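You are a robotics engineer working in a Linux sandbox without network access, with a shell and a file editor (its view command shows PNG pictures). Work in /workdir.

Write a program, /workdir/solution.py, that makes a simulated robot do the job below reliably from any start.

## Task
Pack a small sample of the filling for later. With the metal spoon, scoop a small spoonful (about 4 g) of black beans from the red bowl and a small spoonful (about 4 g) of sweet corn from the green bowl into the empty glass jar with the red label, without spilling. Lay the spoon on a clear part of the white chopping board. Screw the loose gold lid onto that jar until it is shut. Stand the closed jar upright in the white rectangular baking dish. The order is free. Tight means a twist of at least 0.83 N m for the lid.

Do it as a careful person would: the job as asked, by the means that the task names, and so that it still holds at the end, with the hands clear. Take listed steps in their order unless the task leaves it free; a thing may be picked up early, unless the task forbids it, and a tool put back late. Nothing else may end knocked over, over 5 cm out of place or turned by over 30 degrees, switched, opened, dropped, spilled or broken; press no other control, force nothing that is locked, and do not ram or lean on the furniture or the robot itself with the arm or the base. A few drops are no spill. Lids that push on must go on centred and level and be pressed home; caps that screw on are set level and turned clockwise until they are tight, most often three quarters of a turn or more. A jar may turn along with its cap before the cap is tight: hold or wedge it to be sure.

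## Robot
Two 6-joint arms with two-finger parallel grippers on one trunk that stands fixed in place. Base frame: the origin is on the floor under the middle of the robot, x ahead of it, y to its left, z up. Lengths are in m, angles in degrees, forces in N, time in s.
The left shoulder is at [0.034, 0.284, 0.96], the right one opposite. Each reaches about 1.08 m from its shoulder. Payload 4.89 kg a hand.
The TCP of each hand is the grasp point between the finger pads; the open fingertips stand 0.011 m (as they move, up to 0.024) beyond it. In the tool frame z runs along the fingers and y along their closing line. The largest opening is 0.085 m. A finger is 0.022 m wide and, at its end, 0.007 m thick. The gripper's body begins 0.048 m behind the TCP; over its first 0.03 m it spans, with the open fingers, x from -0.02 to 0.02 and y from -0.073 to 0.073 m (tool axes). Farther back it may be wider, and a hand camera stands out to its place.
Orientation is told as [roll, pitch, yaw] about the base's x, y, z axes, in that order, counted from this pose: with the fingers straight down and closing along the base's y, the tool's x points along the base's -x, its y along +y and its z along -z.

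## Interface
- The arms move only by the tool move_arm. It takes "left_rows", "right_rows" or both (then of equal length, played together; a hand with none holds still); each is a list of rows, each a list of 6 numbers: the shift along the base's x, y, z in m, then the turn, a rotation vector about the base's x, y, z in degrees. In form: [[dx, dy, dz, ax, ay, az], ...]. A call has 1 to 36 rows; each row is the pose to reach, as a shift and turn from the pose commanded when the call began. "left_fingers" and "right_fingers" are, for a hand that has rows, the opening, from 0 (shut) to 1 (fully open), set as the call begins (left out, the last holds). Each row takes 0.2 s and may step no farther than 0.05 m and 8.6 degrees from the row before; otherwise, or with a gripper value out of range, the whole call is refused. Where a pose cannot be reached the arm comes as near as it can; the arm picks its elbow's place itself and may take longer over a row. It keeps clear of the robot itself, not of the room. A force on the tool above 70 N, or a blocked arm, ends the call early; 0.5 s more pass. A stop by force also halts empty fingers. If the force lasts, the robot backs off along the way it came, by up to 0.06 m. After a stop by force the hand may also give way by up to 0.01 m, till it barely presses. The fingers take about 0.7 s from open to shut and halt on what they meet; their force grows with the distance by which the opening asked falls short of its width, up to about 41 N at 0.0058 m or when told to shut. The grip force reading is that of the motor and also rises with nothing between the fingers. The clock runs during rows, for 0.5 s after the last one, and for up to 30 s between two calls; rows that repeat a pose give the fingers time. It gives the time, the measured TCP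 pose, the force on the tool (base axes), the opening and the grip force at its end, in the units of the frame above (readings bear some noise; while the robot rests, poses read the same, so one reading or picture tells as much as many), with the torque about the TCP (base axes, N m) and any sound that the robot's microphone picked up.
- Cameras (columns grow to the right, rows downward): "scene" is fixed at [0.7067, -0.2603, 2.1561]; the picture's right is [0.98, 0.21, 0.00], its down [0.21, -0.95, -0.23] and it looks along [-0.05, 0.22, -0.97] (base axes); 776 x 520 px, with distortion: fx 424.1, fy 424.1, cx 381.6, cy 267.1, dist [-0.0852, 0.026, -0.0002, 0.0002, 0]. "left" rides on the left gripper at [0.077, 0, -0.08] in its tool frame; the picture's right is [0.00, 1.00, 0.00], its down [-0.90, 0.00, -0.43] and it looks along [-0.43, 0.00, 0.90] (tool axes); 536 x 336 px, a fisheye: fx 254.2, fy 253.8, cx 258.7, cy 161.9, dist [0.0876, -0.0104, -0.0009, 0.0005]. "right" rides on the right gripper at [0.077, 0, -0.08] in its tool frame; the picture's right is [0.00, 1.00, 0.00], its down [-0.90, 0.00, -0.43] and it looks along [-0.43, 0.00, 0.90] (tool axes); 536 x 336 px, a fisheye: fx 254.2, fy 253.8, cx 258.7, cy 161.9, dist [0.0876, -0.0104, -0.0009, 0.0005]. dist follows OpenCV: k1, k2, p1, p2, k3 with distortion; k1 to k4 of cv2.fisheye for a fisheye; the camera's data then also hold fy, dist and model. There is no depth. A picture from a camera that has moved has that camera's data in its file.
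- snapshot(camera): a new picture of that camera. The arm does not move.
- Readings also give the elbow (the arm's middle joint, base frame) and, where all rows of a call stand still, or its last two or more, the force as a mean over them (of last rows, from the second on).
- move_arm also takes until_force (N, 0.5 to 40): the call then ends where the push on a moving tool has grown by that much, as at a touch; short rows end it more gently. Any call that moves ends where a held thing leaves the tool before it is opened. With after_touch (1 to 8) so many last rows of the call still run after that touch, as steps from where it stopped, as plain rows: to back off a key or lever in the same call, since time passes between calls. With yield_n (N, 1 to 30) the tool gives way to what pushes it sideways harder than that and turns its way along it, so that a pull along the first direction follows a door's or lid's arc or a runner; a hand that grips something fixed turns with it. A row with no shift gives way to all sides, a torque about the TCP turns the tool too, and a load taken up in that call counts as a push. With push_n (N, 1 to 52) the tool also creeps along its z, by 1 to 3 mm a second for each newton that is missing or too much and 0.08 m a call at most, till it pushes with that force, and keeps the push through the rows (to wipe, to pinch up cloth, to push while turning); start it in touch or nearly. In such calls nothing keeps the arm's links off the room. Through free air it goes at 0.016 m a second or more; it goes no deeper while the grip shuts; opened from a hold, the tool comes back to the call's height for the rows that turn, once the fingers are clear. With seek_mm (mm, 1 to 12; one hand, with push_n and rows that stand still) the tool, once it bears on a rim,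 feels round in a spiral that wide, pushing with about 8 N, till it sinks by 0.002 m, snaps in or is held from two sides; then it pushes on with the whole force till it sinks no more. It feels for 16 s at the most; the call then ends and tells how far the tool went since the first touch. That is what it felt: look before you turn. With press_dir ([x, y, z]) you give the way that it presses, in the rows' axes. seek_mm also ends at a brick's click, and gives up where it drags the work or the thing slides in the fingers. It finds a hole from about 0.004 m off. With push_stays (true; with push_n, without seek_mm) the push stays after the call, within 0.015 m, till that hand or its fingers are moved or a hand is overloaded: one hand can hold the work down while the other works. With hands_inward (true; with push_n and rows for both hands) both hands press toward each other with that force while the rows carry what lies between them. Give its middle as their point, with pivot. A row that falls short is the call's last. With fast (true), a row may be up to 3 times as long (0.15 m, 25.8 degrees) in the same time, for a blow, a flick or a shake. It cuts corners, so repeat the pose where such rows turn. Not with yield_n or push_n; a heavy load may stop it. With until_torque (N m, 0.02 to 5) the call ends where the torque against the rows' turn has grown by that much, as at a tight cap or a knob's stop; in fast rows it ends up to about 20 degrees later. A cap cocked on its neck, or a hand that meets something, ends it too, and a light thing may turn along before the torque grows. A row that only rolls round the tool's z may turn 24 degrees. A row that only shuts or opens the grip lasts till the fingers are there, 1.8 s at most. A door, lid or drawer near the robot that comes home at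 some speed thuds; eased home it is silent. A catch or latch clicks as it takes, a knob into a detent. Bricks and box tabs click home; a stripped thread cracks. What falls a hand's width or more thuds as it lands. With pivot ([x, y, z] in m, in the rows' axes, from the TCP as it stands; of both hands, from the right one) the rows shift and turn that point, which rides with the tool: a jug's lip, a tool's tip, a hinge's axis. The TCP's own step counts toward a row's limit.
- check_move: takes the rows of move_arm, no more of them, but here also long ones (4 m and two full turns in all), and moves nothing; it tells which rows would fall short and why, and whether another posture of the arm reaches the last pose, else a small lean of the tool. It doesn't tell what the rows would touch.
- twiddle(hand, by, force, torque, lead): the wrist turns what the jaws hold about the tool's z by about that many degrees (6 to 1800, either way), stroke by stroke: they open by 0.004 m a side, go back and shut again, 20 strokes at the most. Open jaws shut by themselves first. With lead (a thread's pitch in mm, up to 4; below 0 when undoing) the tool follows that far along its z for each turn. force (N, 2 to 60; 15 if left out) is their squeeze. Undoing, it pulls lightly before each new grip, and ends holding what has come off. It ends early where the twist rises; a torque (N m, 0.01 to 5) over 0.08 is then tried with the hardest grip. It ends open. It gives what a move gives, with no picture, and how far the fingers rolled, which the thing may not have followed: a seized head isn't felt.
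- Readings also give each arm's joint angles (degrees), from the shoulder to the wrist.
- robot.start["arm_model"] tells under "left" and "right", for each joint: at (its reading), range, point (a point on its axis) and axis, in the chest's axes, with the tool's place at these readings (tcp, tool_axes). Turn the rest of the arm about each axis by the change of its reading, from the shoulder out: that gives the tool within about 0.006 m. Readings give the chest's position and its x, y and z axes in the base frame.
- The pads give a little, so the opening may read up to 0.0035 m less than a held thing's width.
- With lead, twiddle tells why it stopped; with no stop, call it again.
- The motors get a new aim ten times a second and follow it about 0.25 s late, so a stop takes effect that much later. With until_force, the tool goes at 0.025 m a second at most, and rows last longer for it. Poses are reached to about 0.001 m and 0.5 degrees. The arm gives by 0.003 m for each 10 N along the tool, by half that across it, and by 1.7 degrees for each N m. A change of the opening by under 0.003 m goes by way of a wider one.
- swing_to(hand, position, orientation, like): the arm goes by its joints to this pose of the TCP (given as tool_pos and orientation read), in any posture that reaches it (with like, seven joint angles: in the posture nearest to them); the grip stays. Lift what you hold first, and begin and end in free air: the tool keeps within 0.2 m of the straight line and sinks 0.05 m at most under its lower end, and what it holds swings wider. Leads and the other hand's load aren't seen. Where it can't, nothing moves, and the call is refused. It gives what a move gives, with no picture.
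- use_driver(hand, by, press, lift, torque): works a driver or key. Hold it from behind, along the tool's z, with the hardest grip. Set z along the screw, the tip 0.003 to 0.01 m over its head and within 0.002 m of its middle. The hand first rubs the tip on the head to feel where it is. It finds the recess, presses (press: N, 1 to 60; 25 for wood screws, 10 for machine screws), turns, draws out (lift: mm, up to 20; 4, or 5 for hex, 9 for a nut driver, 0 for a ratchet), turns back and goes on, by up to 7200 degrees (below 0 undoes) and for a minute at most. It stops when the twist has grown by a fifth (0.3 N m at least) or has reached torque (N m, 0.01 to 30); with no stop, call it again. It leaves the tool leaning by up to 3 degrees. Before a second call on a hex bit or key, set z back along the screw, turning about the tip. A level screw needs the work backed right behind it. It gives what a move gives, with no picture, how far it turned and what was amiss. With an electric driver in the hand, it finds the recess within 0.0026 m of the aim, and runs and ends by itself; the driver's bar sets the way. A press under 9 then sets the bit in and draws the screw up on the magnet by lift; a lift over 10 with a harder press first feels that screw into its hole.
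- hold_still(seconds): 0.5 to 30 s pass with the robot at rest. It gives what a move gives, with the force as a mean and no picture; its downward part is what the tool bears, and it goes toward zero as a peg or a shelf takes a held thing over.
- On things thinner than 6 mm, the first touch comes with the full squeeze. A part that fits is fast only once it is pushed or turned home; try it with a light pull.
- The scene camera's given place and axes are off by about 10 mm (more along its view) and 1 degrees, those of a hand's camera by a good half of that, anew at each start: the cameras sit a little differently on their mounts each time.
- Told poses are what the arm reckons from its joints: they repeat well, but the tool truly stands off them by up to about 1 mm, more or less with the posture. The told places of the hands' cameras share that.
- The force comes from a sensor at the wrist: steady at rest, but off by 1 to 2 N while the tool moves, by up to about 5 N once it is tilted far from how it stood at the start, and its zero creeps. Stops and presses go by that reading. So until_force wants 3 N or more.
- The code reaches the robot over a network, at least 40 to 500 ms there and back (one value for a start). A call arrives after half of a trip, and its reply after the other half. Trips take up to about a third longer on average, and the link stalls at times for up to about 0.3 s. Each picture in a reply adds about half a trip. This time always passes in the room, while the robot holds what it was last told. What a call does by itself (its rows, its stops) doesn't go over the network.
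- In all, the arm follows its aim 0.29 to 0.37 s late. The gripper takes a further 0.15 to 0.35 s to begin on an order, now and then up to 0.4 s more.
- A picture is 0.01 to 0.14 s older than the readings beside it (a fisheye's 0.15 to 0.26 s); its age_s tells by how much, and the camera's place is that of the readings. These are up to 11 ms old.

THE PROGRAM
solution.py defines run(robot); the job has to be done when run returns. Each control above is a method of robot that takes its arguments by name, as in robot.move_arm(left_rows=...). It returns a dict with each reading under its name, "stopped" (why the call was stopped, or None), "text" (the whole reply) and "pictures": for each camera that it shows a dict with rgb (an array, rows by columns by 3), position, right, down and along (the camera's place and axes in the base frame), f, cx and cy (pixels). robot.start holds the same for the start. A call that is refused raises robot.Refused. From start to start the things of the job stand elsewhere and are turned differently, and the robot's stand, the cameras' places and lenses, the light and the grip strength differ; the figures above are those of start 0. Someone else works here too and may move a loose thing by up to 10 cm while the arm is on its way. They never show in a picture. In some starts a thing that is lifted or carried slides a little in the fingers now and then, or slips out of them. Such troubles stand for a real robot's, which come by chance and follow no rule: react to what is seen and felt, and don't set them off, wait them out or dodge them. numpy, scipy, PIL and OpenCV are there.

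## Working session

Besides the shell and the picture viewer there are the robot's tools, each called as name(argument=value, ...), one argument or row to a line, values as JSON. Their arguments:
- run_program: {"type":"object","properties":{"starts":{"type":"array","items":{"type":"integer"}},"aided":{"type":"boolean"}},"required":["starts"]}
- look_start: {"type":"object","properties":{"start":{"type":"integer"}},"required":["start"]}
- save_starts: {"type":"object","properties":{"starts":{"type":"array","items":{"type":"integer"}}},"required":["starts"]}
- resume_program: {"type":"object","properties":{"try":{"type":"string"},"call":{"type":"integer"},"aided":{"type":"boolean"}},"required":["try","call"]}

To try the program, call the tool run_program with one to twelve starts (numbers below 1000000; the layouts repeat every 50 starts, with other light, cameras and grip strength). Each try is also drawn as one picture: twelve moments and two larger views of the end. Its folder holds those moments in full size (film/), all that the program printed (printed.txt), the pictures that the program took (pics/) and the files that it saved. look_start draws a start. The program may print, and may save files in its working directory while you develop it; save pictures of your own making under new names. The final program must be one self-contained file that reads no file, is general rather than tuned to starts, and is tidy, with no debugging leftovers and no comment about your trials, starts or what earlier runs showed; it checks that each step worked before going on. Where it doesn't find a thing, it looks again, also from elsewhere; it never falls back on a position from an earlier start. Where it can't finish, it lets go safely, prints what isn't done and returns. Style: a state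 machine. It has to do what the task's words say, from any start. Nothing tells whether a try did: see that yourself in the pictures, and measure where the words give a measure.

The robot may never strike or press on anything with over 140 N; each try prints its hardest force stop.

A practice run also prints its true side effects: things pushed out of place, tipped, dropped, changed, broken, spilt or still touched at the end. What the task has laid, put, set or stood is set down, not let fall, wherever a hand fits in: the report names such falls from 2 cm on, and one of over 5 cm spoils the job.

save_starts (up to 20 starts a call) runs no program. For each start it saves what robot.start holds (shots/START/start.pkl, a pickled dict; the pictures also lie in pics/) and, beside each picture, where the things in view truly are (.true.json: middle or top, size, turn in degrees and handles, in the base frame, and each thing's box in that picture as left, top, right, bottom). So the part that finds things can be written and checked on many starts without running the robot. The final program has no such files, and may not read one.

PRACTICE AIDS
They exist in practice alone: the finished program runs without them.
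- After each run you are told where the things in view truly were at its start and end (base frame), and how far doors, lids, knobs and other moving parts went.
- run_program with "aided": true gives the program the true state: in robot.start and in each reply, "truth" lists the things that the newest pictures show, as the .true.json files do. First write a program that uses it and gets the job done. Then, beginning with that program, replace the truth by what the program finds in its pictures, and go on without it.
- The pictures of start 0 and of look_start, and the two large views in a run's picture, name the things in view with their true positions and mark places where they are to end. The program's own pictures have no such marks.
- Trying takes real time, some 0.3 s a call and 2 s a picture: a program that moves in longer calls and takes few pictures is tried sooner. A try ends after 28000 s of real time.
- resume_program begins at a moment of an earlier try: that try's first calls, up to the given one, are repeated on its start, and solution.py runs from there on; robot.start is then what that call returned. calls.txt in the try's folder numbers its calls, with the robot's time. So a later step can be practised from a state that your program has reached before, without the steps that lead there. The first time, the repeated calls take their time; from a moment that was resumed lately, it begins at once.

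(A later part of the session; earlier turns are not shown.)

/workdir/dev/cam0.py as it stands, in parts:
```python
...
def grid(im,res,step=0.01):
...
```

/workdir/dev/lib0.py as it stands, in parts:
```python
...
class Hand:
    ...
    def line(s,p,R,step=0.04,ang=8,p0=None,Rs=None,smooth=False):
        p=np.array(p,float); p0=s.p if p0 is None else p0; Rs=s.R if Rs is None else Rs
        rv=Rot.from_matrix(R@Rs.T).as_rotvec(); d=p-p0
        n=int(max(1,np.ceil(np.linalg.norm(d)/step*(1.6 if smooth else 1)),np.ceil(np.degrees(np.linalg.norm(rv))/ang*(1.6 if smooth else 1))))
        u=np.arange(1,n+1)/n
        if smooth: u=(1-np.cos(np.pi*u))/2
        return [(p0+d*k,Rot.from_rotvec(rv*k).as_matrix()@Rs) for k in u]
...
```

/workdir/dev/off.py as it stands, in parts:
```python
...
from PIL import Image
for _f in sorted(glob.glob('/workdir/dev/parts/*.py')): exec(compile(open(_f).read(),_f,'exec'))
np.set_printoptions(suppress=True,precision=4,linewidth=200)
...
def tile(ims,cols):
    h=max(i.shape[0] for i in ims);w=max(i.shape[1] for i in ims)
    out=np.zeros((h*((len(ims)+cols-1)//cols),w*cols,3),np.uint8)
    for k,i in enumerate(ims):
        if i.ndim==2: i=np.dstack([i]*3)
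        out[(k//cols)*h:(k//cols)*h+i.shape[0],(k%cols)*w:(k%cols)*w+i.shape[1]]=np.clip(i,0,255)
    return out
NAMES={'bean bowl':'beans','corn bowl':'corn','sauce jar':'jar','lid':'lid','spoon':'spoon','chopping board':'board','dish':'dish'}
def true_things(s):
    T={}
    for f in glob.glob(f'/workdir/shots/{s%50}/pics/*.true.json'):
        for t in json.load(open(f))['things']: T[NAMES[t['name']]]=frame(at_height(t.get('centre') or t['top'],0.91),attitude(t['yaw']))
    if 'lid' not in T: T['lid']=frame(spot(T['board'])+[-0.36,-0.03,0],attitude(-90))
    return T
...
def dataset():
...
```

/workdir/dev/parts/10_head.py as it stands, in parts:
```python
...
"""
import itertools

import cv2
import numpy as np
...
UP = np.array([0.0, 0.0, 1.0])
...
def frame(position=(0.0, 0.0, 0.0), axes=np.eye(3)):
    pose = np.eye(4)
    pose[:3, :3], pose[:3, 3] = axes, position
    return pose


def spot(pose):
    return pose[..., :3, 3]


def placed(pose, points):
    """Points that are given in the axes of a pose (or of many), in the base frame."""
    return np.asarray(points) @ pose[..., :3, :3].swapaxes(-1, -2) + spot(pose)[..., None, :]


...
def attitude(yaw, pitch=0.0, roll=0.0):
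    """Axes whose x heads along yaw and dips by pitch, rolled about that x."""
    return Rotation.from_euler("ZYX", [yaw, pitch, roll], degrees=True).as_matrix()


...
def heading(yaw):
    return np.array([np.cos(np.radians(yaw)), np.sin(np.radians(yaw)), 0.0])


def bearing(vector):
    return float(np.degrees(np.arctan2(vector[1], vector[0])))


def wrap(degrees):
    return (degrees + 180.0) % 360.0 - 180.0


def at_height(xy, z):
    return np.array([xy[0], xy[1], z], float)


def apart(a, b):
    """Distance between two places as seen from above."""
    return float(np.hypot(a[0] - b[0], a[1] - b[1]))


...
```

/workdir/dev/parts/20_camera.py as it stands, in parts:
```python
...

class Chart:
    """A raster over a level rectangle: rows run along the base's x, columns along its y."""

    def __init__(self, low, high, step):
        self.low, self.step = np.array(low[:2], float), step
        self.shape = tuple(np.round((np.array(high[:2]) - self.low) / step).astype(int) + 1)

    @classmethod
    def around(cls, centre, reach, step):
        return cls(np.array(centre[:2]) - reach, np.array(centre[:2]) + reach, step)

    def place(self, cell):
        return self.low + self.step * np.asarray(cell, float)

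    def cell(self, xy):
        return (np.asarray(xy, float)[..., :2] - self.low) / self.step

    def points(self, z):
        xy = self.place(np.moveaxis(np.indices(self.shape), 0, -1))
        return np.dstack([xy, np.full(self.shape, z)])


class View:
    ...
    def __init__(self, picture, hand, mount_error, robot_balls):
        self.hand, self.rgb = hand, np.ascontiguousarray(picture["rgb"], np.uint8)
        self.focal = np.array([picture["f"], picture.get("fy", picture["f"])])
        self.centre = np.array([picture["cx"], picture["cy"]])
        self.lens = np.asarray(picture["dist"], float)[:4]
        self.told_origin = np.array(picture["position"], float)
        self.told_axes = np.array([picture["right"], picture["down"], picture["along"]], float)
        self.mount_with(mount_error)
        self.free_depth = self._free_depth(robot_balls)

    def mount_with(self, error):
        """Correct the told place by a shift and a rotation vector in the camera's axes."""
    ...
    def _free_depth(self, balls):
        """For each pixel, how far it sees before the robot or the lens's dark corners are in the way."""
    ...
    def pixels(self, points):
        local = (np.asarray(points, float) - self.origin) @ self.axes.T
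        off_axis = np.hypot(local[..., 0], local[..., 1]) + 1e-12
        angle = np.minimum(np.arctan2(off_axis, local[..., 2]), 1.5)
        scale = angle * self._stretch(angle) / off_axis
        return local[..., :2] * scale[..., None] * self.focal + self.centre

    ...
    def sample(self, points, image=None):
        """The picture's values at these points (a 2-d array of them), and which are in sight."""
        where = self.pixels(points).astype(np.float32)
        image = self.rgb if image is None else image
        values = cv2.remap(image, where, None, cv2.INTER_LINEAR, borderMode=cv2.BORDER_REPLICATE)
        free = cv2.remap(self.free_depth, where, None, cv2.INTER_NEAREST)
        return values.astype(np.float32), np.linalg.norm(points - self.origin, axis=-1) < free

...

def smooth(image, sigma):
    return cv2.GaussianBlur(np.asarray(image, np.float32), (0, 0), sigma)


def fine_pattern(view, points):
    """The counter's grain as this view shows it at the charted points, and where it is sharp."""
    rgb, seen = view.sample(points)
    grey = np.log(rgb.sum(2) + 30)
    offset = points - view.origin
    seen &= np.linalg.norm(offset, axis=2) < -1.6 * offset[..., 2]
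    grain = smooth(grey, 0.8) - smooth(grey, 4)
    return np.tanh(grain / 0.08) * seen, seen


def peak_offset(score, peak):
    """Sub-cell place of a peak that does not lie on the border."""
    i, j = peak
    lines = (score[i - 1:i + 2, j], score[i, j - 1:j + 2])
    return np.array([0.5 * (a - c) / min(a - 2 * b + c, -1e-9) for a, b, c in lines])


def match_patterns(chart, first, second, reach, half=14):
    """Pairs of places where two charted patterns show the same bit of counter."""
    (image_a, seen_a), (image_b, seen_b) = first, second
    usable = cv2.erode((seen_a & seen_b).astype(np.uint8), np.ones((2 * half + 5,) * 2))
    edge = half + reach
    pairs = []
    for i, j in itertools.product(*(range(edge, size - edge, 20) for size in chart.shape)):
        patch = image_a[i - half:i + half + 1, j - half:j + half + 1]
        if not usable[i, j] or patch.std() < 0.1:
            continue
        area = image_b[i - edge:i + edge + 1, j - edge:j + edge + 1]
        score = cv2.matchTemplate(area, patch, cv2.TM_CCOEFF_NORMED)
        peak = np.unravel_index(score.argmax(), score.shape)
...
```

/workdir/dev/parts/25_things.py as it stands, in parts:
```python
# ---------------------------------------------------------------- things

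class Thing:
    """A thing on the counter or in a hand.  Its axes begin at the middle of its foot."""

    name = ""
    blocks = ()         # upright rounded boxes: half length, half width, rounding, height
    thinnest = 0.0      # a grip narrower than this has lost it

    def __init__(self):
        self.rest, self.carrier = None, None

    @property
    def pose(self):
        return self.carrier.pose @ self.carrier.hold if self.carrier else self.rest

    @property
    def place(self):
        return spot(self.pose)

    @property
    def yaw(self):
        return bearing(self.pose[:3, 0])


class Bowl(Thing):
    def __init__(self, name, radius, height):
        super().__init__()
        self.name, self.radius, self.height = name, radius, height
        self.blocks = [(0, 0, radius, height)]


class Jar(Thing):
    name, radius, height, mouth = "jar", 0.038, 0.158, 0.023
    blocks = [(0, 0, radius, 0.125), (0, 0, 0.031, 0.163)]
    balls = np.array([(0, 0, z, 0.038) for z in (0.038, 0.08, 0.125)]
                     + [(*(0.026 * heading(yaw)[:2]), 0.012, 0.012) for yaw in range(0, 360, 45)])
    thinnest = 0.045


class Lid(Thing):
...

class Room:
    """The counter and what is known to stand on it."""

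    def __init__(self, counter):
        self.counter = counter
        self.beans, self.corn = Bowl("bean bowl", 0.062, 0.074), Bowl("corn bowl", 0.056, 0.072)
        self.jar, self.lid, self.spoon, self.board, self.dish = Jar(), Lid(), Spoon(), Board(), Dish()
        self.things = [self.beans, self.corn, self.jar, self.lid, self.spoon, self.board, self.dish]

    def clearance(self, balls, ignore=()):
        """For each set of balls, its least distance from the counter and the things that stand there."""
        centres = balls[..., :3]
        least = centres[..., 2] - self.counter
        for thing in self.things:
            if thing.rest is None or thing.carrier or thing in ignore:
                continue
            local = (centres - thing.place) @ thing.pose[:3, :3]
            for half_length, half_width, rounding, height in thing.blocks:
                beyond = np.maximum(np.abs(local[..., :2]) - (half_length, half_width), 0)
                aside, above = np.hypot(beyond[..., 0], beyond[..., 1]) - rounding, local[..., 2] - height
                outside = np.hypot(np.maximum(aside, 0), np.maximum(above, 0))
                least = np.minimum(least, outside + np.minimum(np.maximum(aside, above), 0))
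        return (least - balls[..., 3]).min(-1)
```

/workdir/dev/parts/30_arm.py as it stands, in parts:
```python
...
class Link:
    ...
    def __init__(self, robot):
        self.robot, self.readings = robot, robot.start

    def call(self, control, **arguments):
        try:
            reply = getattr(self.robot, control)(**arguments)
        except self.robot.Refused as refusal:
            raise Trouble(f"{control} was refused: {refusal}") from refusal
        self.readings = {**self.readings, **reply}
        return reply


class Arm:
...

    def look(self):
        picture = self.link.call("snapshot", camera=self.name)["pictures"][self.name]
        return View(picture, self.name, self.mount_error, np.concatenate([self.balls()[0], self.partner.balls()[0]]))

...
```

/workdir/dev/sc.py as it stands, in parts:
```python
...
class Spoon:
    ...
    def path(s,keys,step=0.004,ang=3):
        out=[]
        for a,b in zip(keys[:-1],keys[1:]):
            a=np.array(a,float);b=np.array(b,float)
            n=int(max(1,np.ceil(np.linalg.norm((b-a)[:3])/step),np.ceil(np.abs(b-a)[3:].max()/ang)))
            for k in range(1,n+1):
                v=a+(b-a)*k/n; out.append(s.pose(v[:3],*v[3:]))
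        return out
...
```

View /tmp/a.png

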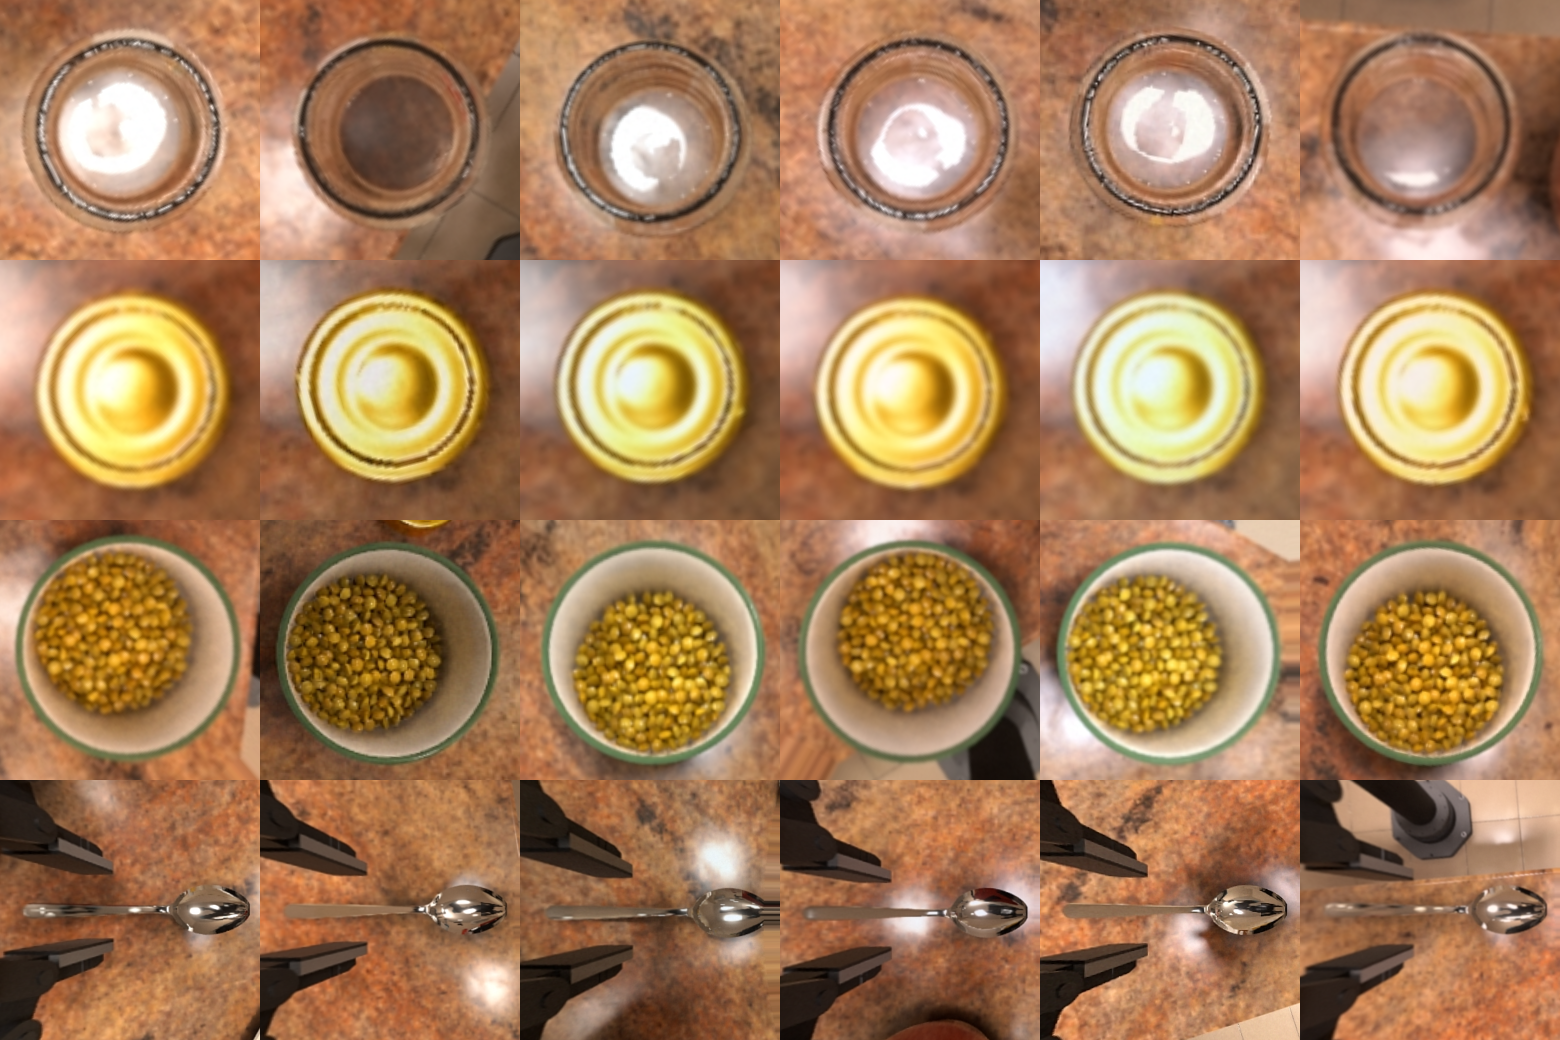

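View /tmp/b.png

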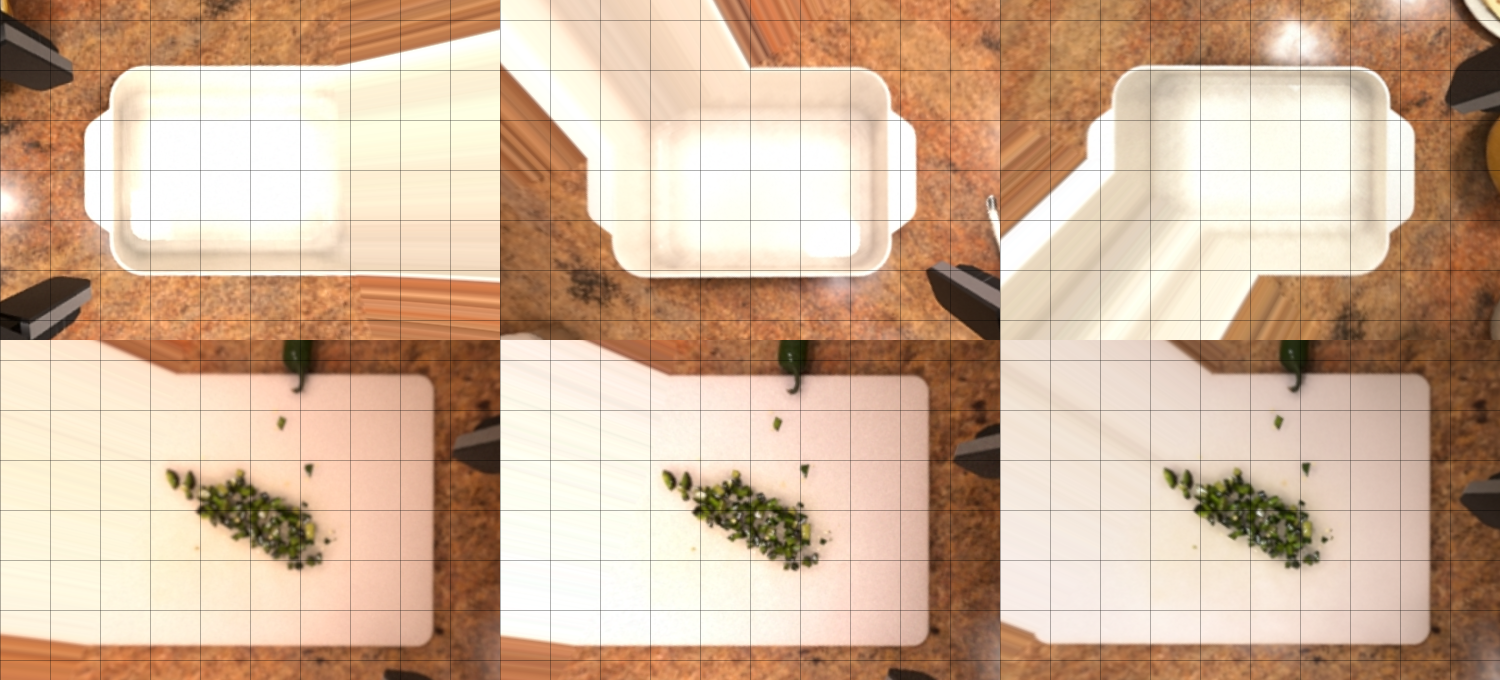

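```bash
cd /workdir; cat > /tmp/t7.py <<'E'
import sys,os; sys.path.insert(0,'/workdir/dev')
exec(open('/workdir/dev/off.py').read())
import matplotlib; matplotlib.use('Agg'); import matplotlib.pyplot as plt
D=dataset()
def circ(r,z,n=40): return np.array([r*heading(a)+UP*z for a in np.linspace(0,360,n,endpoint=False)])
def disc(r,z): return np.concatenate([circ(r*f,z,20) for f in (0.3,0.6,0.9)])
C={'beanrim':('beans',circ(0.0603,0.074),'r'),'cornrim':('corn',circ(0.0543,0.072),'g'),'beans':('beans',disc(0.02,0.04),'k'),'corn':('corn',disc(0.02,0.04),'y'),'lid':('lid',disc(0.028,0.014),'orange'),
 'board':('board',disc(0.03,0.009)+[0.12,-0.07,0],'c'),'dish':('dish',disc(0.05,0.03),'b'),'spoon':('spoon',disc(0.015,0.014)+[0.064,0,0],'m'),'label':('jar',np.concatenate([circ(0.02,z,12) for z in(0.03,0.05,0.06)]),'pink')}
fig,ax=plt.subplots(2,5,figsize=(20,9)); ax=ax.ravel()
ch=Chart((0.52,-0.5),(0.8,0.6),0.02)
def feats(c,v): 
    c=c+6; return np.log(c[:,0]/c[:,1]),np.log(c[:,1]/c[:,2]),np.log(c.mean(1)/np.median(v.rgb.mean(2)))
for k,vs in D.items():
    T=true_things(k); med={'left':[],'right':[]}
    for v in vs[:8]:
        c,s=v.sample(ch.points(0.91)); a,b,l=feats(c[s],v); ax[9].scatter(a[::4],b[::4],s=2,c=l[::4],vmin=-1,vmax=1,cmap='jet'); med[v.hand].append(np.median(c[s],0))
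        for i,(n,(o,p,col)) in enumerate(C.items()):
            c,s=v.sample(placed(T[o],p)[None])
            if s.mean()>0.9 and np.linalg.norm(spot(T[o])-v.origin)<0.55: a,b,l=feats(c[s],v); ax[i].scatter(a,b,s=2,c=l,vmin=-1,vmax=1,cmap='jet'); ax[i].set_title(n)
    print(k,np.median(med['left'],0),np.median(med['right'],0))
for a in ax: a.set_xlim(-0.6,1.6); a.set_ylim(-0.3,2.4); a.grid()
plt.tight_layout(); plt.savefig('/tmp/a.png',dpi=75)
E
python3 /tmp/t7.py
```

```text
Traceback (most recent call last):
  File "/tmp/t7.py", line 3, in <module>
    import matplotlib; matplotlib.use('Agg'); import matplotlib.pyplot as plt
    ^^^^^^^^^^^^^^^^^
ModuleNotFoundError: No module named 'matplotlib'
```

View /tmp/a.png

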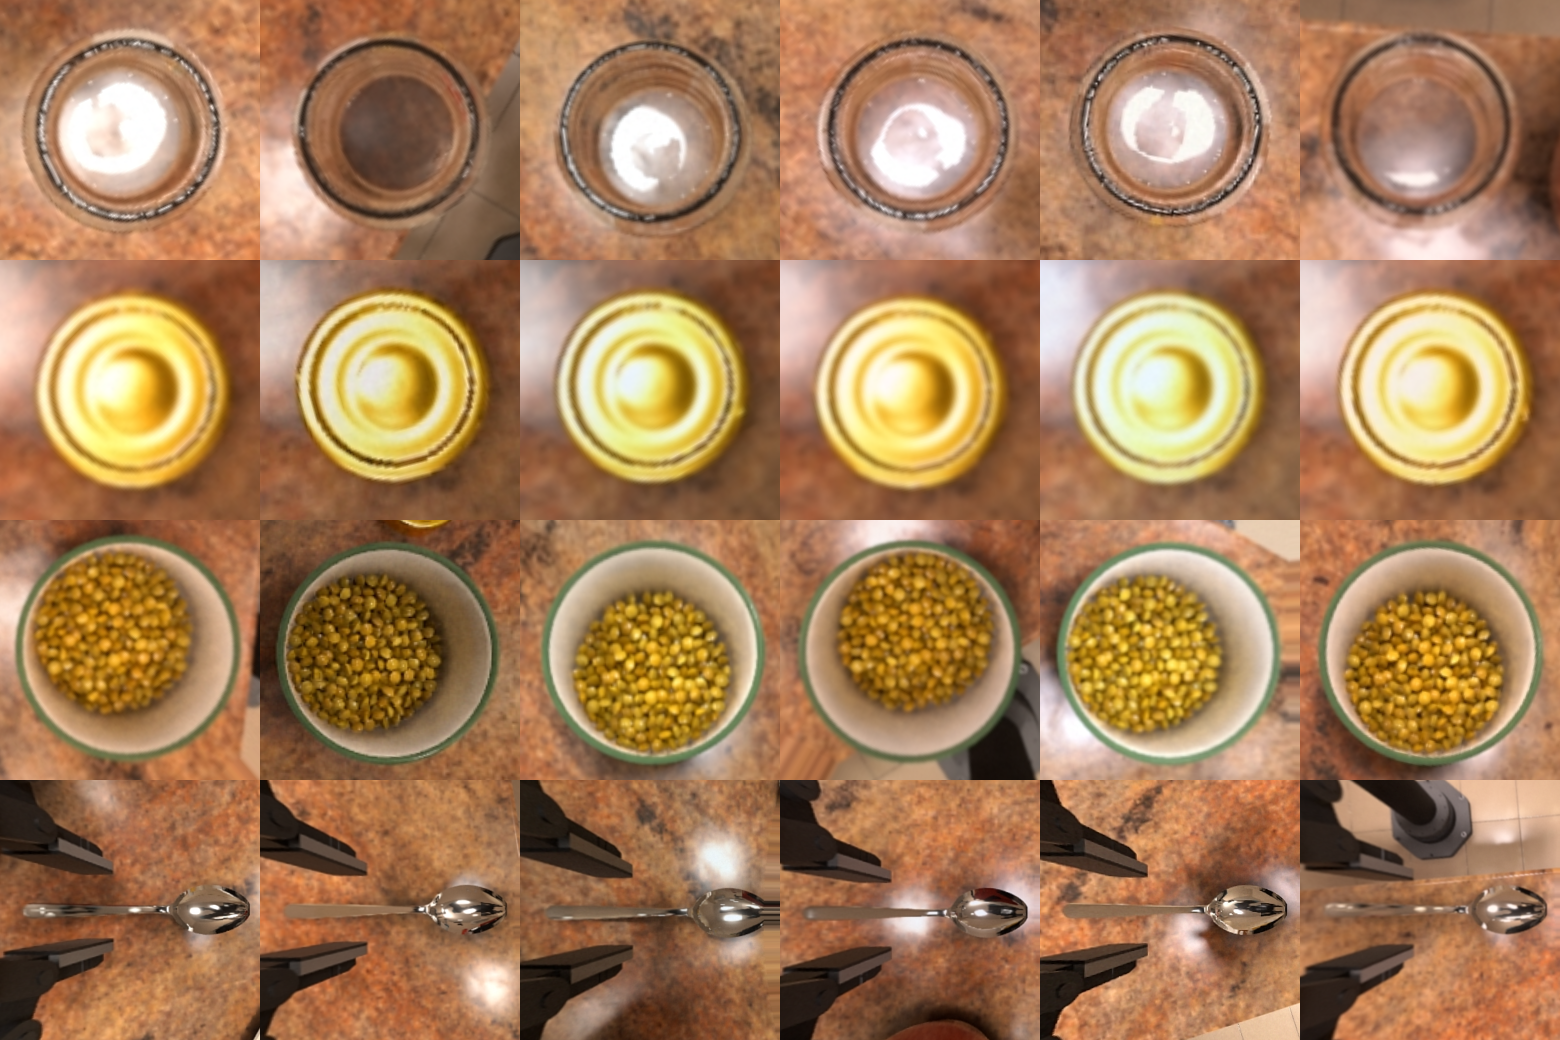

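```bash
cd /workdir; cat > /tmp/t7.py <<'E'
import sys,os; sys.path.insert(0,'/workdir/dev')
exec(open('/workdir/dev/off.py').read())
D=dataset()
def circ(r,z,n=40): return np.array([r*heading(a)+UP*z for a in np.linspace(0,360,n,endpoint=False)])
def disc(r,z): return np.concatenate([circ(r*f,z,20) for f in (0.3,0.6,0.9)])
C={'beanrim':('beans',circ(0.0603,0.074)),'cornrim':('corn',circ(0.0543,0.072)),'beans':('beans',disc(0.02,0.04)),'corn':('corn',disc(0.02,0.04)),'lid':('lid',disc(0.028,0.014)),
 'board':('board',disc(0.03,0.009)+[0.12,-0.07,0]),'dish':('dish',disc(0.05,0.03)),'spoon':('spoon',disc(0.015,0.014)+[0.064,0,0]),'label':('jar',np.concatenate([circ(0.02,z,12) for z in(0.03,0.05,0.06)]))}
ch=Chart((0.52,-0.5),(0.8,0.6),0.02); S={n:[] for n in list(C)+['counter']}
def feats(c,v): 
    c=c+6; return np.c_[np.log(c[:,0]/c[:,1]),np.log(c[:,1]/c[:,2]),np.log(c.mean(1)/np.median(v.rgb.mean(2)))]
for k,vs in D.items():
    T=true_things(k); med={'left':[],'right':[]}
    for v in vs[:8]:
        P=ch.points(0.91); c,s=v.sample(P)
        for p in T.values(): s&=np.linalg.norm(P-spot(p),axis=-1)>0.15
        S['counter'].append(feats(c[s],v)); med[v.hand].append(np.median(feats(c[s],v),0))
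        for i,(n,(o,p)) in enumerate(C.items()):
            c,s=v.sample(placed(T[o],p)[None])
            if s.mean()>0.9 and np.linalg.norm(spot(T[o])-v.origin)<0.55: S[n].append(feats(c[s],v))
    print(k,np.median(med['left'],0).round(2),np.median(med['right'],0).round(2),[int(np.median(v.rgb.mean(2))) for v in vs])
for n,f in S.items():
    f=np.concatenate(f); print(f'{n:8s}',*[name+str(np.percentile(f[:,i],[2,15,50,85,98]).round(2)) for i,name in enumerate(('RG','GB','L'))])
E
python3 /tmp/t7.py
```

```text
50 [0.4  0.37 0.2 ] [0.41 0.4  0.31] [114, 111, 137, 127, 137, 108, 131, 107, 90, 112, 97, 136, 130, 99, 141, 128]
52 [0.35 0.35 0.16] [0.38 0.4  0.12] [117, 117, 139, 110, 143, 110, 132, 95, 90, 128, 100, 150, 128, 120, 147, 122]
51 [0.36 0.39 0.18] [0.44 0.44 0.1 ] [105, 100, 118, 116, 128, 100, 132, 107, 90, 112, 88, 141, 125, 120, 128, 117]
54 [0.36 0.37 0.14] [0.43 0.44 0.16] [137, 136, 138, 142, 135, 119, 133, 110, 111, 136, 105, 132, 131, 119, 131, 128]
55 [0.36 0.4  0.16] [0.45 0.45 0.21] [130, 109, 132, 107, 119, 112, 124, 105, 96, 101, 97, 134, 132, 108, 125, 114]
57 [0.36 0.4  0.19] [0.37 0.41 0.27] [96, 95, 123, 91, 118, 94, 117, 89, 82, 76, 88, 130, 108, 120, 129, 118]
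58 [0.4  0.4  0.13] [0.43 0.42 0.16] [121, 106, 124, 108, 118, 100, 122, 103, 98, 123, 105, 130, 105, 108, 123, 106]
60 [0.36 0.42 0.16] [0.37 0.41 0.17] [122, 103, 118, 101, 101, 105, 119, 99, 95, 120, 90, 126, 117, 114, 114, 97]
62 [0.34 0.34 0.13] [0.36 0.36 0.18] [151, 102, 166, 101, 168, 93, 150, 91, 85, 108, 94, 154, 131, 146, 170, 154]
66 [0.36 0.34 0.19] [0.41 0.41 0.2 ] [106, 112, 130, 108, 113, 105, 133, 97, 88, 105, 96, 123, 127, 114, 119, 99]
68 [0.37 0.36 0.12] [0.34 0.34 0.1 ] [136, 130, 140, 123, 133, 111, 139, 114, 103, 125, 102, 133, 129, 113, 142, 132]
69 [0.35 0.33 0.14] [0.38 0.39 0.09] [96, 122, 118, 119, 129, 108, 131, 105, 96, 132, 99, 128, 124, 113, 114, 116]
beanrim  RG[0.18 0.37 0.62 0.75 0.84] GB[0.06 0.14 0.24 0.34 0.4 ] L[-0.45 -0.3  -0.12  0.16  0.41]
cornrim  RG[-0.07  0.    0.06  0.14  0.21] GB[0.14 0.24 0.34 0.44 0.59] L[-0.13 -0.01  0.13  0.28  0.45]
beans    RG[0.09 0.15 0.23 0.33 0.45] GB[-0.07 -0.03  0.02  0.06  0.13] L[-2.07 -1.67 -1.25 -0.79 -0.23]
corn     RG[0.2  0.27 0.33 0.39 0.44] GB[0.82 1.08 1.42 1.86 2.47] L[-0.27 -0.09  0.09  0.27  0.45]
lid      RG[-0.    0.1   0.31  0.39  0.44] GB[0.05 0.55 1.51 1.99 2.44] L[-0.22 -0.1   0.12  0.6   0.89]
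board    RG[0.03 0.08 0.12 0.17 0.21] GB[0.   0.03 0.07 0.1  0.13] L[0.67 0.71 0.76 0.79 0.84]
dish     RG[-0.02 -0.    0.    0.01  0.04] GB[-0.02  0.    0.    0.03  0.05] L[0.44 0.62 0.67 0.77 0.84]
spoon    RG[0.01 0.06 0.15 0.21 0.26] GB[0.01 0.04 0.13 0.21 0.25] L[-0.39 -0.22 -0.07  0.37  0.66]
label    RG[0.14 0.24 0.36 0.73 1.28] GB[0.07 0.17 0.25 0.41 1.1 ] L[-0.83 -0.52 -0.18  0.12  0.42]
counter  RG[0.   0.29 0.38 0.47 0.55] GB[0.01 0.27 0.39 0.47 0.57] L[-0.52 -0.15  0.17  0.36  0.74]
```

```bash
cd /workdir; python3 - <<'E'
f='dev/parts/10_head.py'; s=open(f).read()
s=s.replace("import itertools\n","import itertools\nimport time\n")
open(f,'w').write(s)

f='dev/parts/20_camera.py'; s=open(f).read()
s=s.replace('''        self.free_depth = self._free_depth(robot_balls)
''','''        self.free_depth = self._free_depth(robot_balls)
        self.edges, self.tints = edge_field(self.rgb), tints_of(self.rgb)
''')
a=s.index('def smooth('); b=s.index('def fine_pattern')
s=s[:a]+s[b:]
s=s.replace('''class Chart:''','''def smooth(image, sigma):
    return cv2.GaussianBlur(np.asarray(image, np.float32), (0, 0), sigma)


def ramp(values, zero, one):
    return np.clip((values - zero) / (one - zero), 0, 1)


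def edge_field(rgb):
    """Per pixel, a vector at twice the angle of the colour edge there; its length nears 1 on strong edges."""
    logs = np.log(smooth(rgb, 0.7) + 25)
    channels = np.dstack([logs.mean(2), 2.5 * (logs[..., 0] - logs[..., 1]), 2 * (logs[..., 1] - logs[..., 2])])
    down, across = np.gradient(channels, axis=(0, 1))
    tensor = smooth(np.dstack([(down * down).sum(2), (across * across).sum(2), (down * across).sum(2)]), 0.7)
    energy = tensor[..., 0] + tensor[..., 1]
    energy += 4 * np.median(energy) + 1e-4
    return np.dstack([tensor[..., 0] - tensor[..., 1], -2 * tensor[..., 2]]) / energy[..., None]


def tints_of(rgb):
    """Per pixel, how far it is of each colour that matters here, from 0 to 1."""
    red, green, blue = np.moveaxis(np.log(rgb.astype(np.float32) + 6), 2, 0)
    warmth, yellowness = red - green, green - blue
    light = np.log((rgb.mean(2, dtype=np.float32) + 6) / np.float32(np.median(rgb) + 6))
    return {"red": ramp(warmth - 0.5 * yellowness, 0.3, 0.5),
            "green": ramp(yellowness - warmth, 0.1, 0.25) * ramp(warmth, 0.28, 0.18),
            "yellow": ramp(yellowness - warmth, 0.15, 0.45),
            "black": ramp(light, -0.5, -0.9),
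            "grey": ramp(warmth + yellowness, 0.6, 0.35),
            "white": ramp(light, 0.1, 0.35) * ramp(warmth + yellowness, 0.55, 0.35)}


class Chart:''')
open(f,'w').write(s)

f='dev/parts/25_things.py'; s=open(f).read()
a=s.index('class Room:')
s='''# ---------------------------------------------------------------- things

def circle(radius, height, count=32):
    return np.array([radius * heading(yaw) + height * UP for yaw in np.linspace(0, 360, count + 1)])


def strokes(*lines, longest=0.012):
    """Lines through points, cut into short strokes: an array of pairs of points."""
    pieces = []
    for a, b in itertools.chain(*(zip(line, line[1:]) for line in map(np.asarray, lines))):
        cuts = np.linspace(a, b, int(np.ceil(np.linalg.norm(b - a) / longest)) + 1)
        pieces += zip(cuts, cuts[1:])
    return np.array(pieces)


def mirrored(line, *signs):
    return [np.asarray(line) * sign for sign in ((1, 1, 1),) + signs]


def dots(half_length, half_width, height, count=5):
    return np.array([(x, y, height) for x in np.linspace(-half_length, half_length, count)
                     for y in np.linspace(-half_width, half_width, count)])


QUARTERS = ((1, -1, 1), (-1, 1, 1), (-1, -1, 1))


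class Thing:
    """A thing on the counter or in a hand.  Its axes begin at the middle of its foot."""

    name = ""
    blocks = ()         # upright rounded boxes that cover it: half length, half width, rounding, height
    outline = ()        # strokes along which a picture shows an edge
    colours = ()        # tint, points that show it, weight
    yaws = (0,)         # the turns in which it looks different
    thinnest = 0.0      # a grip narrower than this has lost it

    def __init__(self):
        self.rest, self.carrier = None, None

    @property
    def pose(self):
        return self.carrier.pose @ self.carrier.hold if self.carrier else self.rest

    @property
    def place(self):
        return spot(self.pose)

    @property
    def yaw(self):
        return bearing(self.pose[:3, 0])


class Bowl(Thing):
    def __init__(self, name, radius, height, tint, filling):
        super().__init__()
        self.name, self.radius, self.height = name, radius, height
        self.blocks = [(0, 0, radius, height)]
        self.outline = strokes(circle(radius - 0.0038, height, 40), circle(radius, height - 0.001, 40))
        self.colours = [(tint, circle(radius - 0.0015, height), 0.3), (filling, dots(0.015, 0.015, height - 0.025), 0.3)]


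class Jar(Thing):
    name, radius, height, mouth = "jar", 0.038, 0.158, 0.023
    blocks = [(0, 0, radius, 0.125), (0, 0, 0.031, 0.163)]
    balls = np.array([(0, 0, z, 0.038) for z in (0.038, 0.08, 0.125)]
                     + [(*point, 0.012) for point in circle(0.026, 0.012, 8)])
    outline = strokes(circle(0.0244, height, 32), circle(0.0272, height - 0.001, 32),
                      circle(radius, 0.084, 24), circle(radius, 0.012, 24))
    colours = [("red", circle(0.025, 0.07), 0.1)]
    thinnest = 0.045


class Lid(Thing):
    name, radius, height = "lid", 0.0305, 0.0145
    blocks = [(0, 0, radius, height)]
    balls = np.array([(*point, 0.008) for point in circle(0.023, 0.008, 8)])
    outline = strokes(circle(0.0295, 0.0135), circle(0.0242, height))
    colours = [("yellow", circle(0.026, height), 0.3), ("yellow", circle(0.038, 0.012), -0.3)]
    thinnest = 0.04


class Spoon(Thing):
    name = "spoon"
    blocks = [(0.08, 0.004, 0.015, 0.018)]
    balls = np.array([(-0.04, 0, 0.007, 0.007), (-0.01, 0, 0.012, 0.007), (0.02, 0, 0.016, 0.007),
                      (0.052, 0, 0.016, 0.016), (0.078, 0, 0.016, 0.016)])
    edge = np.array([(-0.0945, 0, 0.003), (-0.093, 0.004, 0.003), (-0.088, 0.006, 0.002), (-0.07, 0.006, 0.002),
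                     (-0.05, 0.0052, 0.005), (-0.025, 0.0043, 0.009), (0, 0.0035, 0.0135), (0.025, 0.003, 0.017),
                     (0.031, 0.0035, 0.016), (0.035, 0.008, 0.0145), (0.04, 0.0135, 0.014), (0.046, 0.017, 0.014),
                     (0.053, 0.019, 0.014), (0.06, 0.0195, 0.014), (0.067, 0.019, 0.014), (0.074, 0.0172, 0.014),
                     (0.081, 0.0145, 0.014), (0.087, 0.011, 0.014), (0.092, 0.0062, 0.014), (0.0945, 0, 0.014)])
    outline = strokes(*mirrored(edge, (1, -1, 1)), longest=0.009)
    colours = [("grey", dots(0.018, 0.01, 0.012) + (0.062, 0, 0), 0.1)]
    yaws = range(0, 360, 4)
    thinnest = 0.003


class Board(Thing):
    name, height = "board", 0.009
    blocks = [(0.19, 0.126, 0.01, height)]
    outline = strokes(*mirrored([(0, 0.136, height), (0.19, 0.136, height), (0.2, 0.126, height), (0.2, 0, height)],
                                *QUARTERS), longest=0.02)
    colours = [("white", dots(0.18, 0.12, height, 7), 0.3)]
    yaws = range(0, 180, 3)


class Dish(Thing):
    name, height, floor = "dish", 0.06, 0.006
    blocks = [(0.115, 0.08, 0.025, height), (0.15, 0.04, 0.015, height)]
    outline = strokes(*mirrored([(x, y, 0.06) for x, y in ((0, 0.104), (0.113, 0.104), (0.131, 0.096), (0.139, 0.078),
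                                                           (0.139, 0.062), (0.16, 0.048), (0.165, 0.038), (0.165, 0))],
                                *QUARTERS), longest=0.016)
    colours = [("white", dots(0.125, 0.09, height, 7), 0.3)]
    yaws = range(0, 180, 3)


'''+s[a:]
s=s.replace('''self.beans, self.corn = Bowl("bean bowl", 0.062, 0.074), Bowl("corn bowl", 0.056, 0.072)''','''self.beans = Bowl("bean bowl", 0.062, 0.074, "red", "black")
        self.corn = Bowl("corn bowl", 0.056, 0.072, "green", "yellow")''')
open(f,'w').write(s)

f='dev/parts/30_arm.py'; s=open(f).read()
s=s.replace('''    def look(self):
''','''    def look(self):
        self.link.settle()
''')
s=s.replace('''        self.robot, self.readings = robot, robot.start
''','''        self.robot, self.readings, self.moved = robot, robot.start, False
''').replace('''        self.readings = {**self.readings, **reply}
        return reply
''','''        self.readings, self.moved = {**self.readings, **reply}, control != "snapshot"
        return reply

    def settle(self):
        """Pictures are older than the readings beside them: let the arm come to rest first."""
        if self.moved:
            time.sleep(0.6)
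''')
open(f,'w').write(s)
E
cat > dev/parts/27_find.py <<'E'
# ---------------------------------------------------------------- finding things

def likeness(thing, poses, views, outline=None):
    """For each pose, how well the views show the thing there: about 0 for not at all, 1 for plainly."""
    outline = thing.outline if outline is None else outline
    ends = placed(poses, outline[:, 0]), placed(poses, outline[:, 1])
    middles = (ends[0] + ends[1]) / 2
    marks = [(tint, placed(poses, points), weight) for tint, points, weight in thing.colours]
    sums, shares = np.zeros((2, 1 + len(marks), len(poses)))
    nearest = min(np.linalg.norm(spot(poses[0]) - view.origin) for view in views)
    for view in views:
        trust = (nearest / np.linalg.norm(spot(poses[0]) - view.origin)) ** 2
        step = view.pixels(ends[1]) - view.pixels(ends[0])
        angle = 2 * np.arctan2(step[..., 1], step[..., 0])
        field, seen = view.sample(middles, view.edges)
        found = [(field[..., 0] * np.cos(angle) + field[..., 1] * np.sin(angle), seen)]
        found += [view.sample(points, view.tints[tint]) for tint, points, _ in marks]
        sums += trust * np.array([(values * seen).mean(1) for values, seen in found])
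        shares += trust * np.array([seen.mean(1) for _, seen in found])
    return np.array([1.0] + [weight for _, _, weight in marks]) @ (sums / np.maximum(shares, 0.6))


def climb(score, pose, moves, rounds=4):
    """Step the pose by mixes of these moves (shift, then turn, in its own axes) while the score grows."""
    mixes = np.array(list(itertools.product((0, -1, 1), repeat=len(moves)))) @ np.array(moves, float)
    best = None
    for size in 0.5 ** np.arange(rounds):
        steps = np.tile(np.eye(4), (len(mixes), 1, 1))
        steps[:, :3, 3] = size * mixes[:, :3]
        steps[:, :3, :3] = Rotation.from_rotvec(size * mixes[:, 3:], degrees=True).as_matrix()
        for _ in range(6):
            scores = score(pose @ steps)
            pose, best = pose @ steps[scores.argmax()], scores.max()
            if scores.argmax() == 0:
                break
    return pose, float(best)


def charted(views, chart, z, layer):
    """What the views show on a level, as a mean that favours the near ones; layer reads one view."""
    points = chart.points(z)
    total, weights = 0.0, 0.0
    for view in views:
        values, seen = layer(view, points)
        weight = (seen / np.linalg.norm(points - view.origin, axis=2) ** 2)[..., None]
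        total, weights = total + np.atleast_3d(values) * weight, weights + weight
    return (total / (weights + 1.0)).astype(np.float32)


def edge_layer(view, points):
    """The edge field, with its angles counted from the base's x."""
    field, seen = view.sample(points, view.edges)
    along_x, along_y = np.gradient(view.pixels(points), axis=(0, 1))
    half = 0.5 * np.arctan2(field[..., 1], field[..., 0])
    x = np.cos(half) * along_y[..., 1] - np.sin(half) * along_y[..., 0]
    y = np.sin(half) * along_x[..., 0] - np.cos(half) * along_x[..., 1]
    angle = 2 * np.arctan2(y, x)
    return np.hypot(field[..., 0], field[..., 1])[..., None] * np.dstack([np.cos(angle), np.sin(angle)]), seen


def proposals(thing, views, chart, base, count):
    """The likeliest poses of a thing that stands at the height base within the chart."""
    reach = int(np.abs(thing.outline[..., :2]).max() * 1.25 / chart.step) + 5
    wide = Chart(chart.low - reach * chart.step, chart.place(np.array(chart.shape) - 1 + reach), chart.step)
    middles, steps = thing.outline.mean(1), np.diff(thing.outline, axis=1)[:, 0]
    angles = 2 * np.arctan2(steps[:, 1], steps[:, 0])
    layers = []
    for level in np.unique(middles[:, 2] // 0.02):
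        pick = middles[:, 2] // 0.02 == level
        field = smooth(charted(views, wide, base + middles[pick, 2].mean(), edge_layer), 0.6)
        for axis, wave in enumerate((np.cos, np.sin)):
            layers.append((field[..., axis], middles[pick],
                           lambda yaw, wave=wave, pick=pick: wave(angles[pick] + 2 * np.radians(yaw)) / len(middles)))
    for tint, points, weight in thing.colours:
        image = charted(views, wide, base + points[0, 2], lambda view, at: view.sample(at, view.tints[tint]))
        layers.append((image[..., 0], points, lambda yaw, share=weight / len(points): np.full(len(points), share)))
    rows, columns = chart.shape
    best, best_yaw = np.full(chart.shape, -9, np.float32), np.zeros(chart.shape)
    for yaw in thing.yaws:
        score = np.zeros(chart.shape, np.float32)
        for image, points, weights in layers:
            cells = np.round((points @ attitude(yaw).T)[:, :2] / chart.step).astype(int) + reach
            for (i, j), weight in zip(cells, itertools.cycle(weights(yaw).astype(np.float32))):
                score += weight * image[i:i + rows, j:j + columns]
        best_yaw[score > best], best = yaw, np.maximum(score, best)
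    peaks = np.argwhere(best == ndimage.maximum_filter(best, 9))
    peaks = sorted(map(tuple, peaks), key=lambda peak: -best[peak])[:count]
    return [frame(at_height(chart.place(peak), base), attitude(best_yaw[peak])) for peak in peaks]


def find(thing, views, chart, base, count=5):
    """The pose within the chart at which the views show the thing best, and its likeness."""
    moves = [(0.002, 0, 0, 0, 0, 0), (0, 0.002, 0, 0, 0, 0)] + [(0, 0, 0, 0, 0, 1.5)] * (len(thing.yaws) > 1)
    fits = [climb(lambda poses: likeness(thing, poses, views), pose, moves)
            for pose in proposals(thing, views, chart, base, count)]
    return max(fits, key=lambda fit: fit[1])


E
cat > /tmp/t8.py <<'E'
import sys,os; sys.path.insert(0,'/workdir/dev')
exec(open('/workdir/dev/off.py').read())
D=dataset(); room=Room(0.91); ch=Chart((0.38,-0.58),(1.1,0.72),0.0025)
moves=[(0.002, 0, 0, 0, 0, 0), (0, 0.002, 0, 0, 0, 0),(0, 0, 0, 0, 0, 1.5)]
for n in (sys.argv[1:] or NAMES.values()):
    th=getattr(room,n); t=time.time(); out=[]
    for k,vs in D.items():
        T=true_things(k)[n]; sv=vs[:8]
        if n=='board': T=T@frame((-0.02,0,0))
        fits=[climb(lambda P:likeness(th,P,sv),p,moves[:2+(len(th.yaws)>1)]) for p in proposals(th,sv,ch,0.91,6)]
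        good=[(s,p,i) for i,(p,s) in enumerate(fits) if apart(spot(p),spot(T))<0.012]; bad=max([s for p,s in fits if apart(spot(p),spot(T))>=0.012],default=0)
        if good:
            s,p,i=max(good,key=lambda x:x[0]); e=(spot(p)-spot(T))*1000
            out.append(f'{k}:#{i} {s:.2f}/{bad:.2f} ({e[0]:.1f},{e[1]:.1f}'+(f',{wrap(bearing(p[:3,0])-bearing(T[:3,0])):.0f}' if len(th.yaws)>1 else '')+')')
        else: out.append(f'{k}:MISS {likeness(th,T[None],sv)[0]:.2f}/{bad:.2f}')
    print(n,'%.1fs'%((time.time()-t)/len(D)),' '.join(out))
E
python3 /tmp/t8.py
```

```text
beans 0.6s 50:#0 1.18/0.47 (1.0,-2.2) 52:#0 1.30/0.47 (2.0,-0.7) 51:#0 1.26/0.45 (1.0,0.0) 54:#0 1.29/0.39 (-0.7,2.3) 55:#0 1.35/0.45 (-0.3,0.5) 57:#0 1.24/0.45 (1.2,-0.7) 58:#0 1.33/0.47 (-1.0,2.5) 60:#0 1.34/0.47 (1.5,0.3) 62:#0 1.30/0.45 (2.3,-1.2) 66:#0 1.32/0.46 (-1.0,1.3) 68:#0 1.36/0.46 (1.0,0.8) 69:#0 1.24/0.41 (-0.2,0.0)
corn 0.6s 50:#0 1.33/0.58 (1.2,-1.7) 52:#0 1.30/0.56 (0.8,-1.2) 51:#0 1.32/0.54 (1.2,-0.2) 54:#0 1.28/0.54 (-0.5,0.0) 55:#0 1.29/0.57 (-0.5,-1.2) 57:#0 1.31/0.56 (1.3,-0.5) 58:#0 1.30/0.60 (-0.5,0.8) 60:#0 1.32/0.65 (1.3,-0.5) 62:#0 1.25/0.59 (1.2,-0.7) 66:#0 1.32/0.56 (-0.8,0.8) 68:#0 1.31/0.57 (1.0,0.3) 69:#0 1.27/0.57 (-0.7,-1.0)
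jar 0.9s 50:#0 0.36/0.27 (1.3,-1.0) 52:#0 0.40/0.24 (1.7,-1.2) 51:#0 0.39/0.27 (1.2,1.0) 54:#0 0.40/0.28 (0.3,0.5) 55:#0 0.42/0.26 (1.5,-0.2) 57:#0 0.41/0.21 (1.0,-0.5) 58:#0 0.37/0.23 (-0.8,1.0) 60:#0 0.39/0.26 (1.5,-1.5) 62:#0 0.35/0.27 (1.5,0.0) 66:#0 0.38/0.17 (-0.5,0.5) 68:#0 0.41/0.41 (2.0,0.5) 69:#0 0.39/0.27 (0.2,-0.7)
lid 0.5s 50:#0 1.00/0.53 (-0.5,-3.7) 52:#0 0.93/0.51 (1.7,-3.5) 51:#0 1.03/0.51 (-0.8,-1.7) 54:#0 0.91/0.44 (1.2,-1.7) 55:#0 0.92/0.51 (0.8,-3.5) 57:#0 0.92/0.47 (0.5,-2.7) 58:#0 0.86/0.49 (1.8,-0.2) 60:#0 0.97/0.56 (-1.2,0.5) 62:#0 0.90/0.50 (0.5,0.5) 66:#0 0.97/0.55 (-1.5,3.0) 68:#0 0.89/0.53 (2.0,-1.0) 69:#0 1.00/0.53 (-1.8,-2.5)
spoon 1.5s 50:#0 0.60/0.57 (1.1,-2.2,-0) 52:#1 0.60/0.69 (2.5,-1.2,-0) 51:#0 0.62/0.61 (0.8,0.0,0) 54:#2 0.59/0.66 (-0.2,5.2,-0) 55:#0 0.68/0.61 (-0.0,1.6,0) 57:#1 0.57/0.62 (1.3,-0.4,0) 58:#0 0.64/0.62 (-0.9,3.0,0) 60:#1 0.62/0.64 (2.3,-0.2,-0) 62:#0 0.58/0.55 (3.1,-2.5,-1) 66:#0 0.70/0.64 (-1.5,0.0,1) 68:MISS 0.49/0.58 69:#0 0.68/0.62 (-1.3,2.0,0)
board 1.7s 50:#0 1.12/0.80 (1.3,-2.2,-180) 52:#0 1.12/0.77 (1.2,-1.7,-180) 51:#0 1.12/0.78 (1.9,0.3,-180) 54:#0 1.12/0.78 (0.2,0.5,180) 55:#0 1.09/0.79 (0.4,-2.2,180) 57:#0 1.09/0.77 (1.4,0.0,-180) 58:#0 1.12/0.79 (-0.5,1.4,-180) 60:#0 1.12/0.80 (1.2,0.0,-180) 62:#0 1.07/0.76 (1.2,-1.0,-180) 66:#0 1.11/0.78 (-0.5,1.8,-180) 68:#0 1.11/0.76 (1.2,0.8,-180) 69:#0 1.09/0.75 (-0.5,-0.4,-180)
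dish 1.6s 50:#0 1.12/0.49 (-0.8,-1.6,0) 52:#0 1.12/0.47 (0.1,-1.8,0) 51:#0 1.10/0.57 (0.8,0.5,-179) 54:#0 1.09/0.45 (0.9,3.0,-180) 55:#0 1.10/0.47 (0.2,-0.4,-180) 57:#0 1.10/0.46 (-0.5,-1.0,-180) 58:#0 1.15/0.46 (-1.2,2.4,0) 60:#0 1.10/0.52 (0.2,0.7,-0) 62:#0 1.04/0.52 (1.2,-2.0,180) 66:#0 1.12/0.50 (-2.0,1.0,180) 68:#0 1.13/0.50 (0.2,1.0,-180) 69:#0 1.07/0.49 (-1.4,-0.2,1)
```

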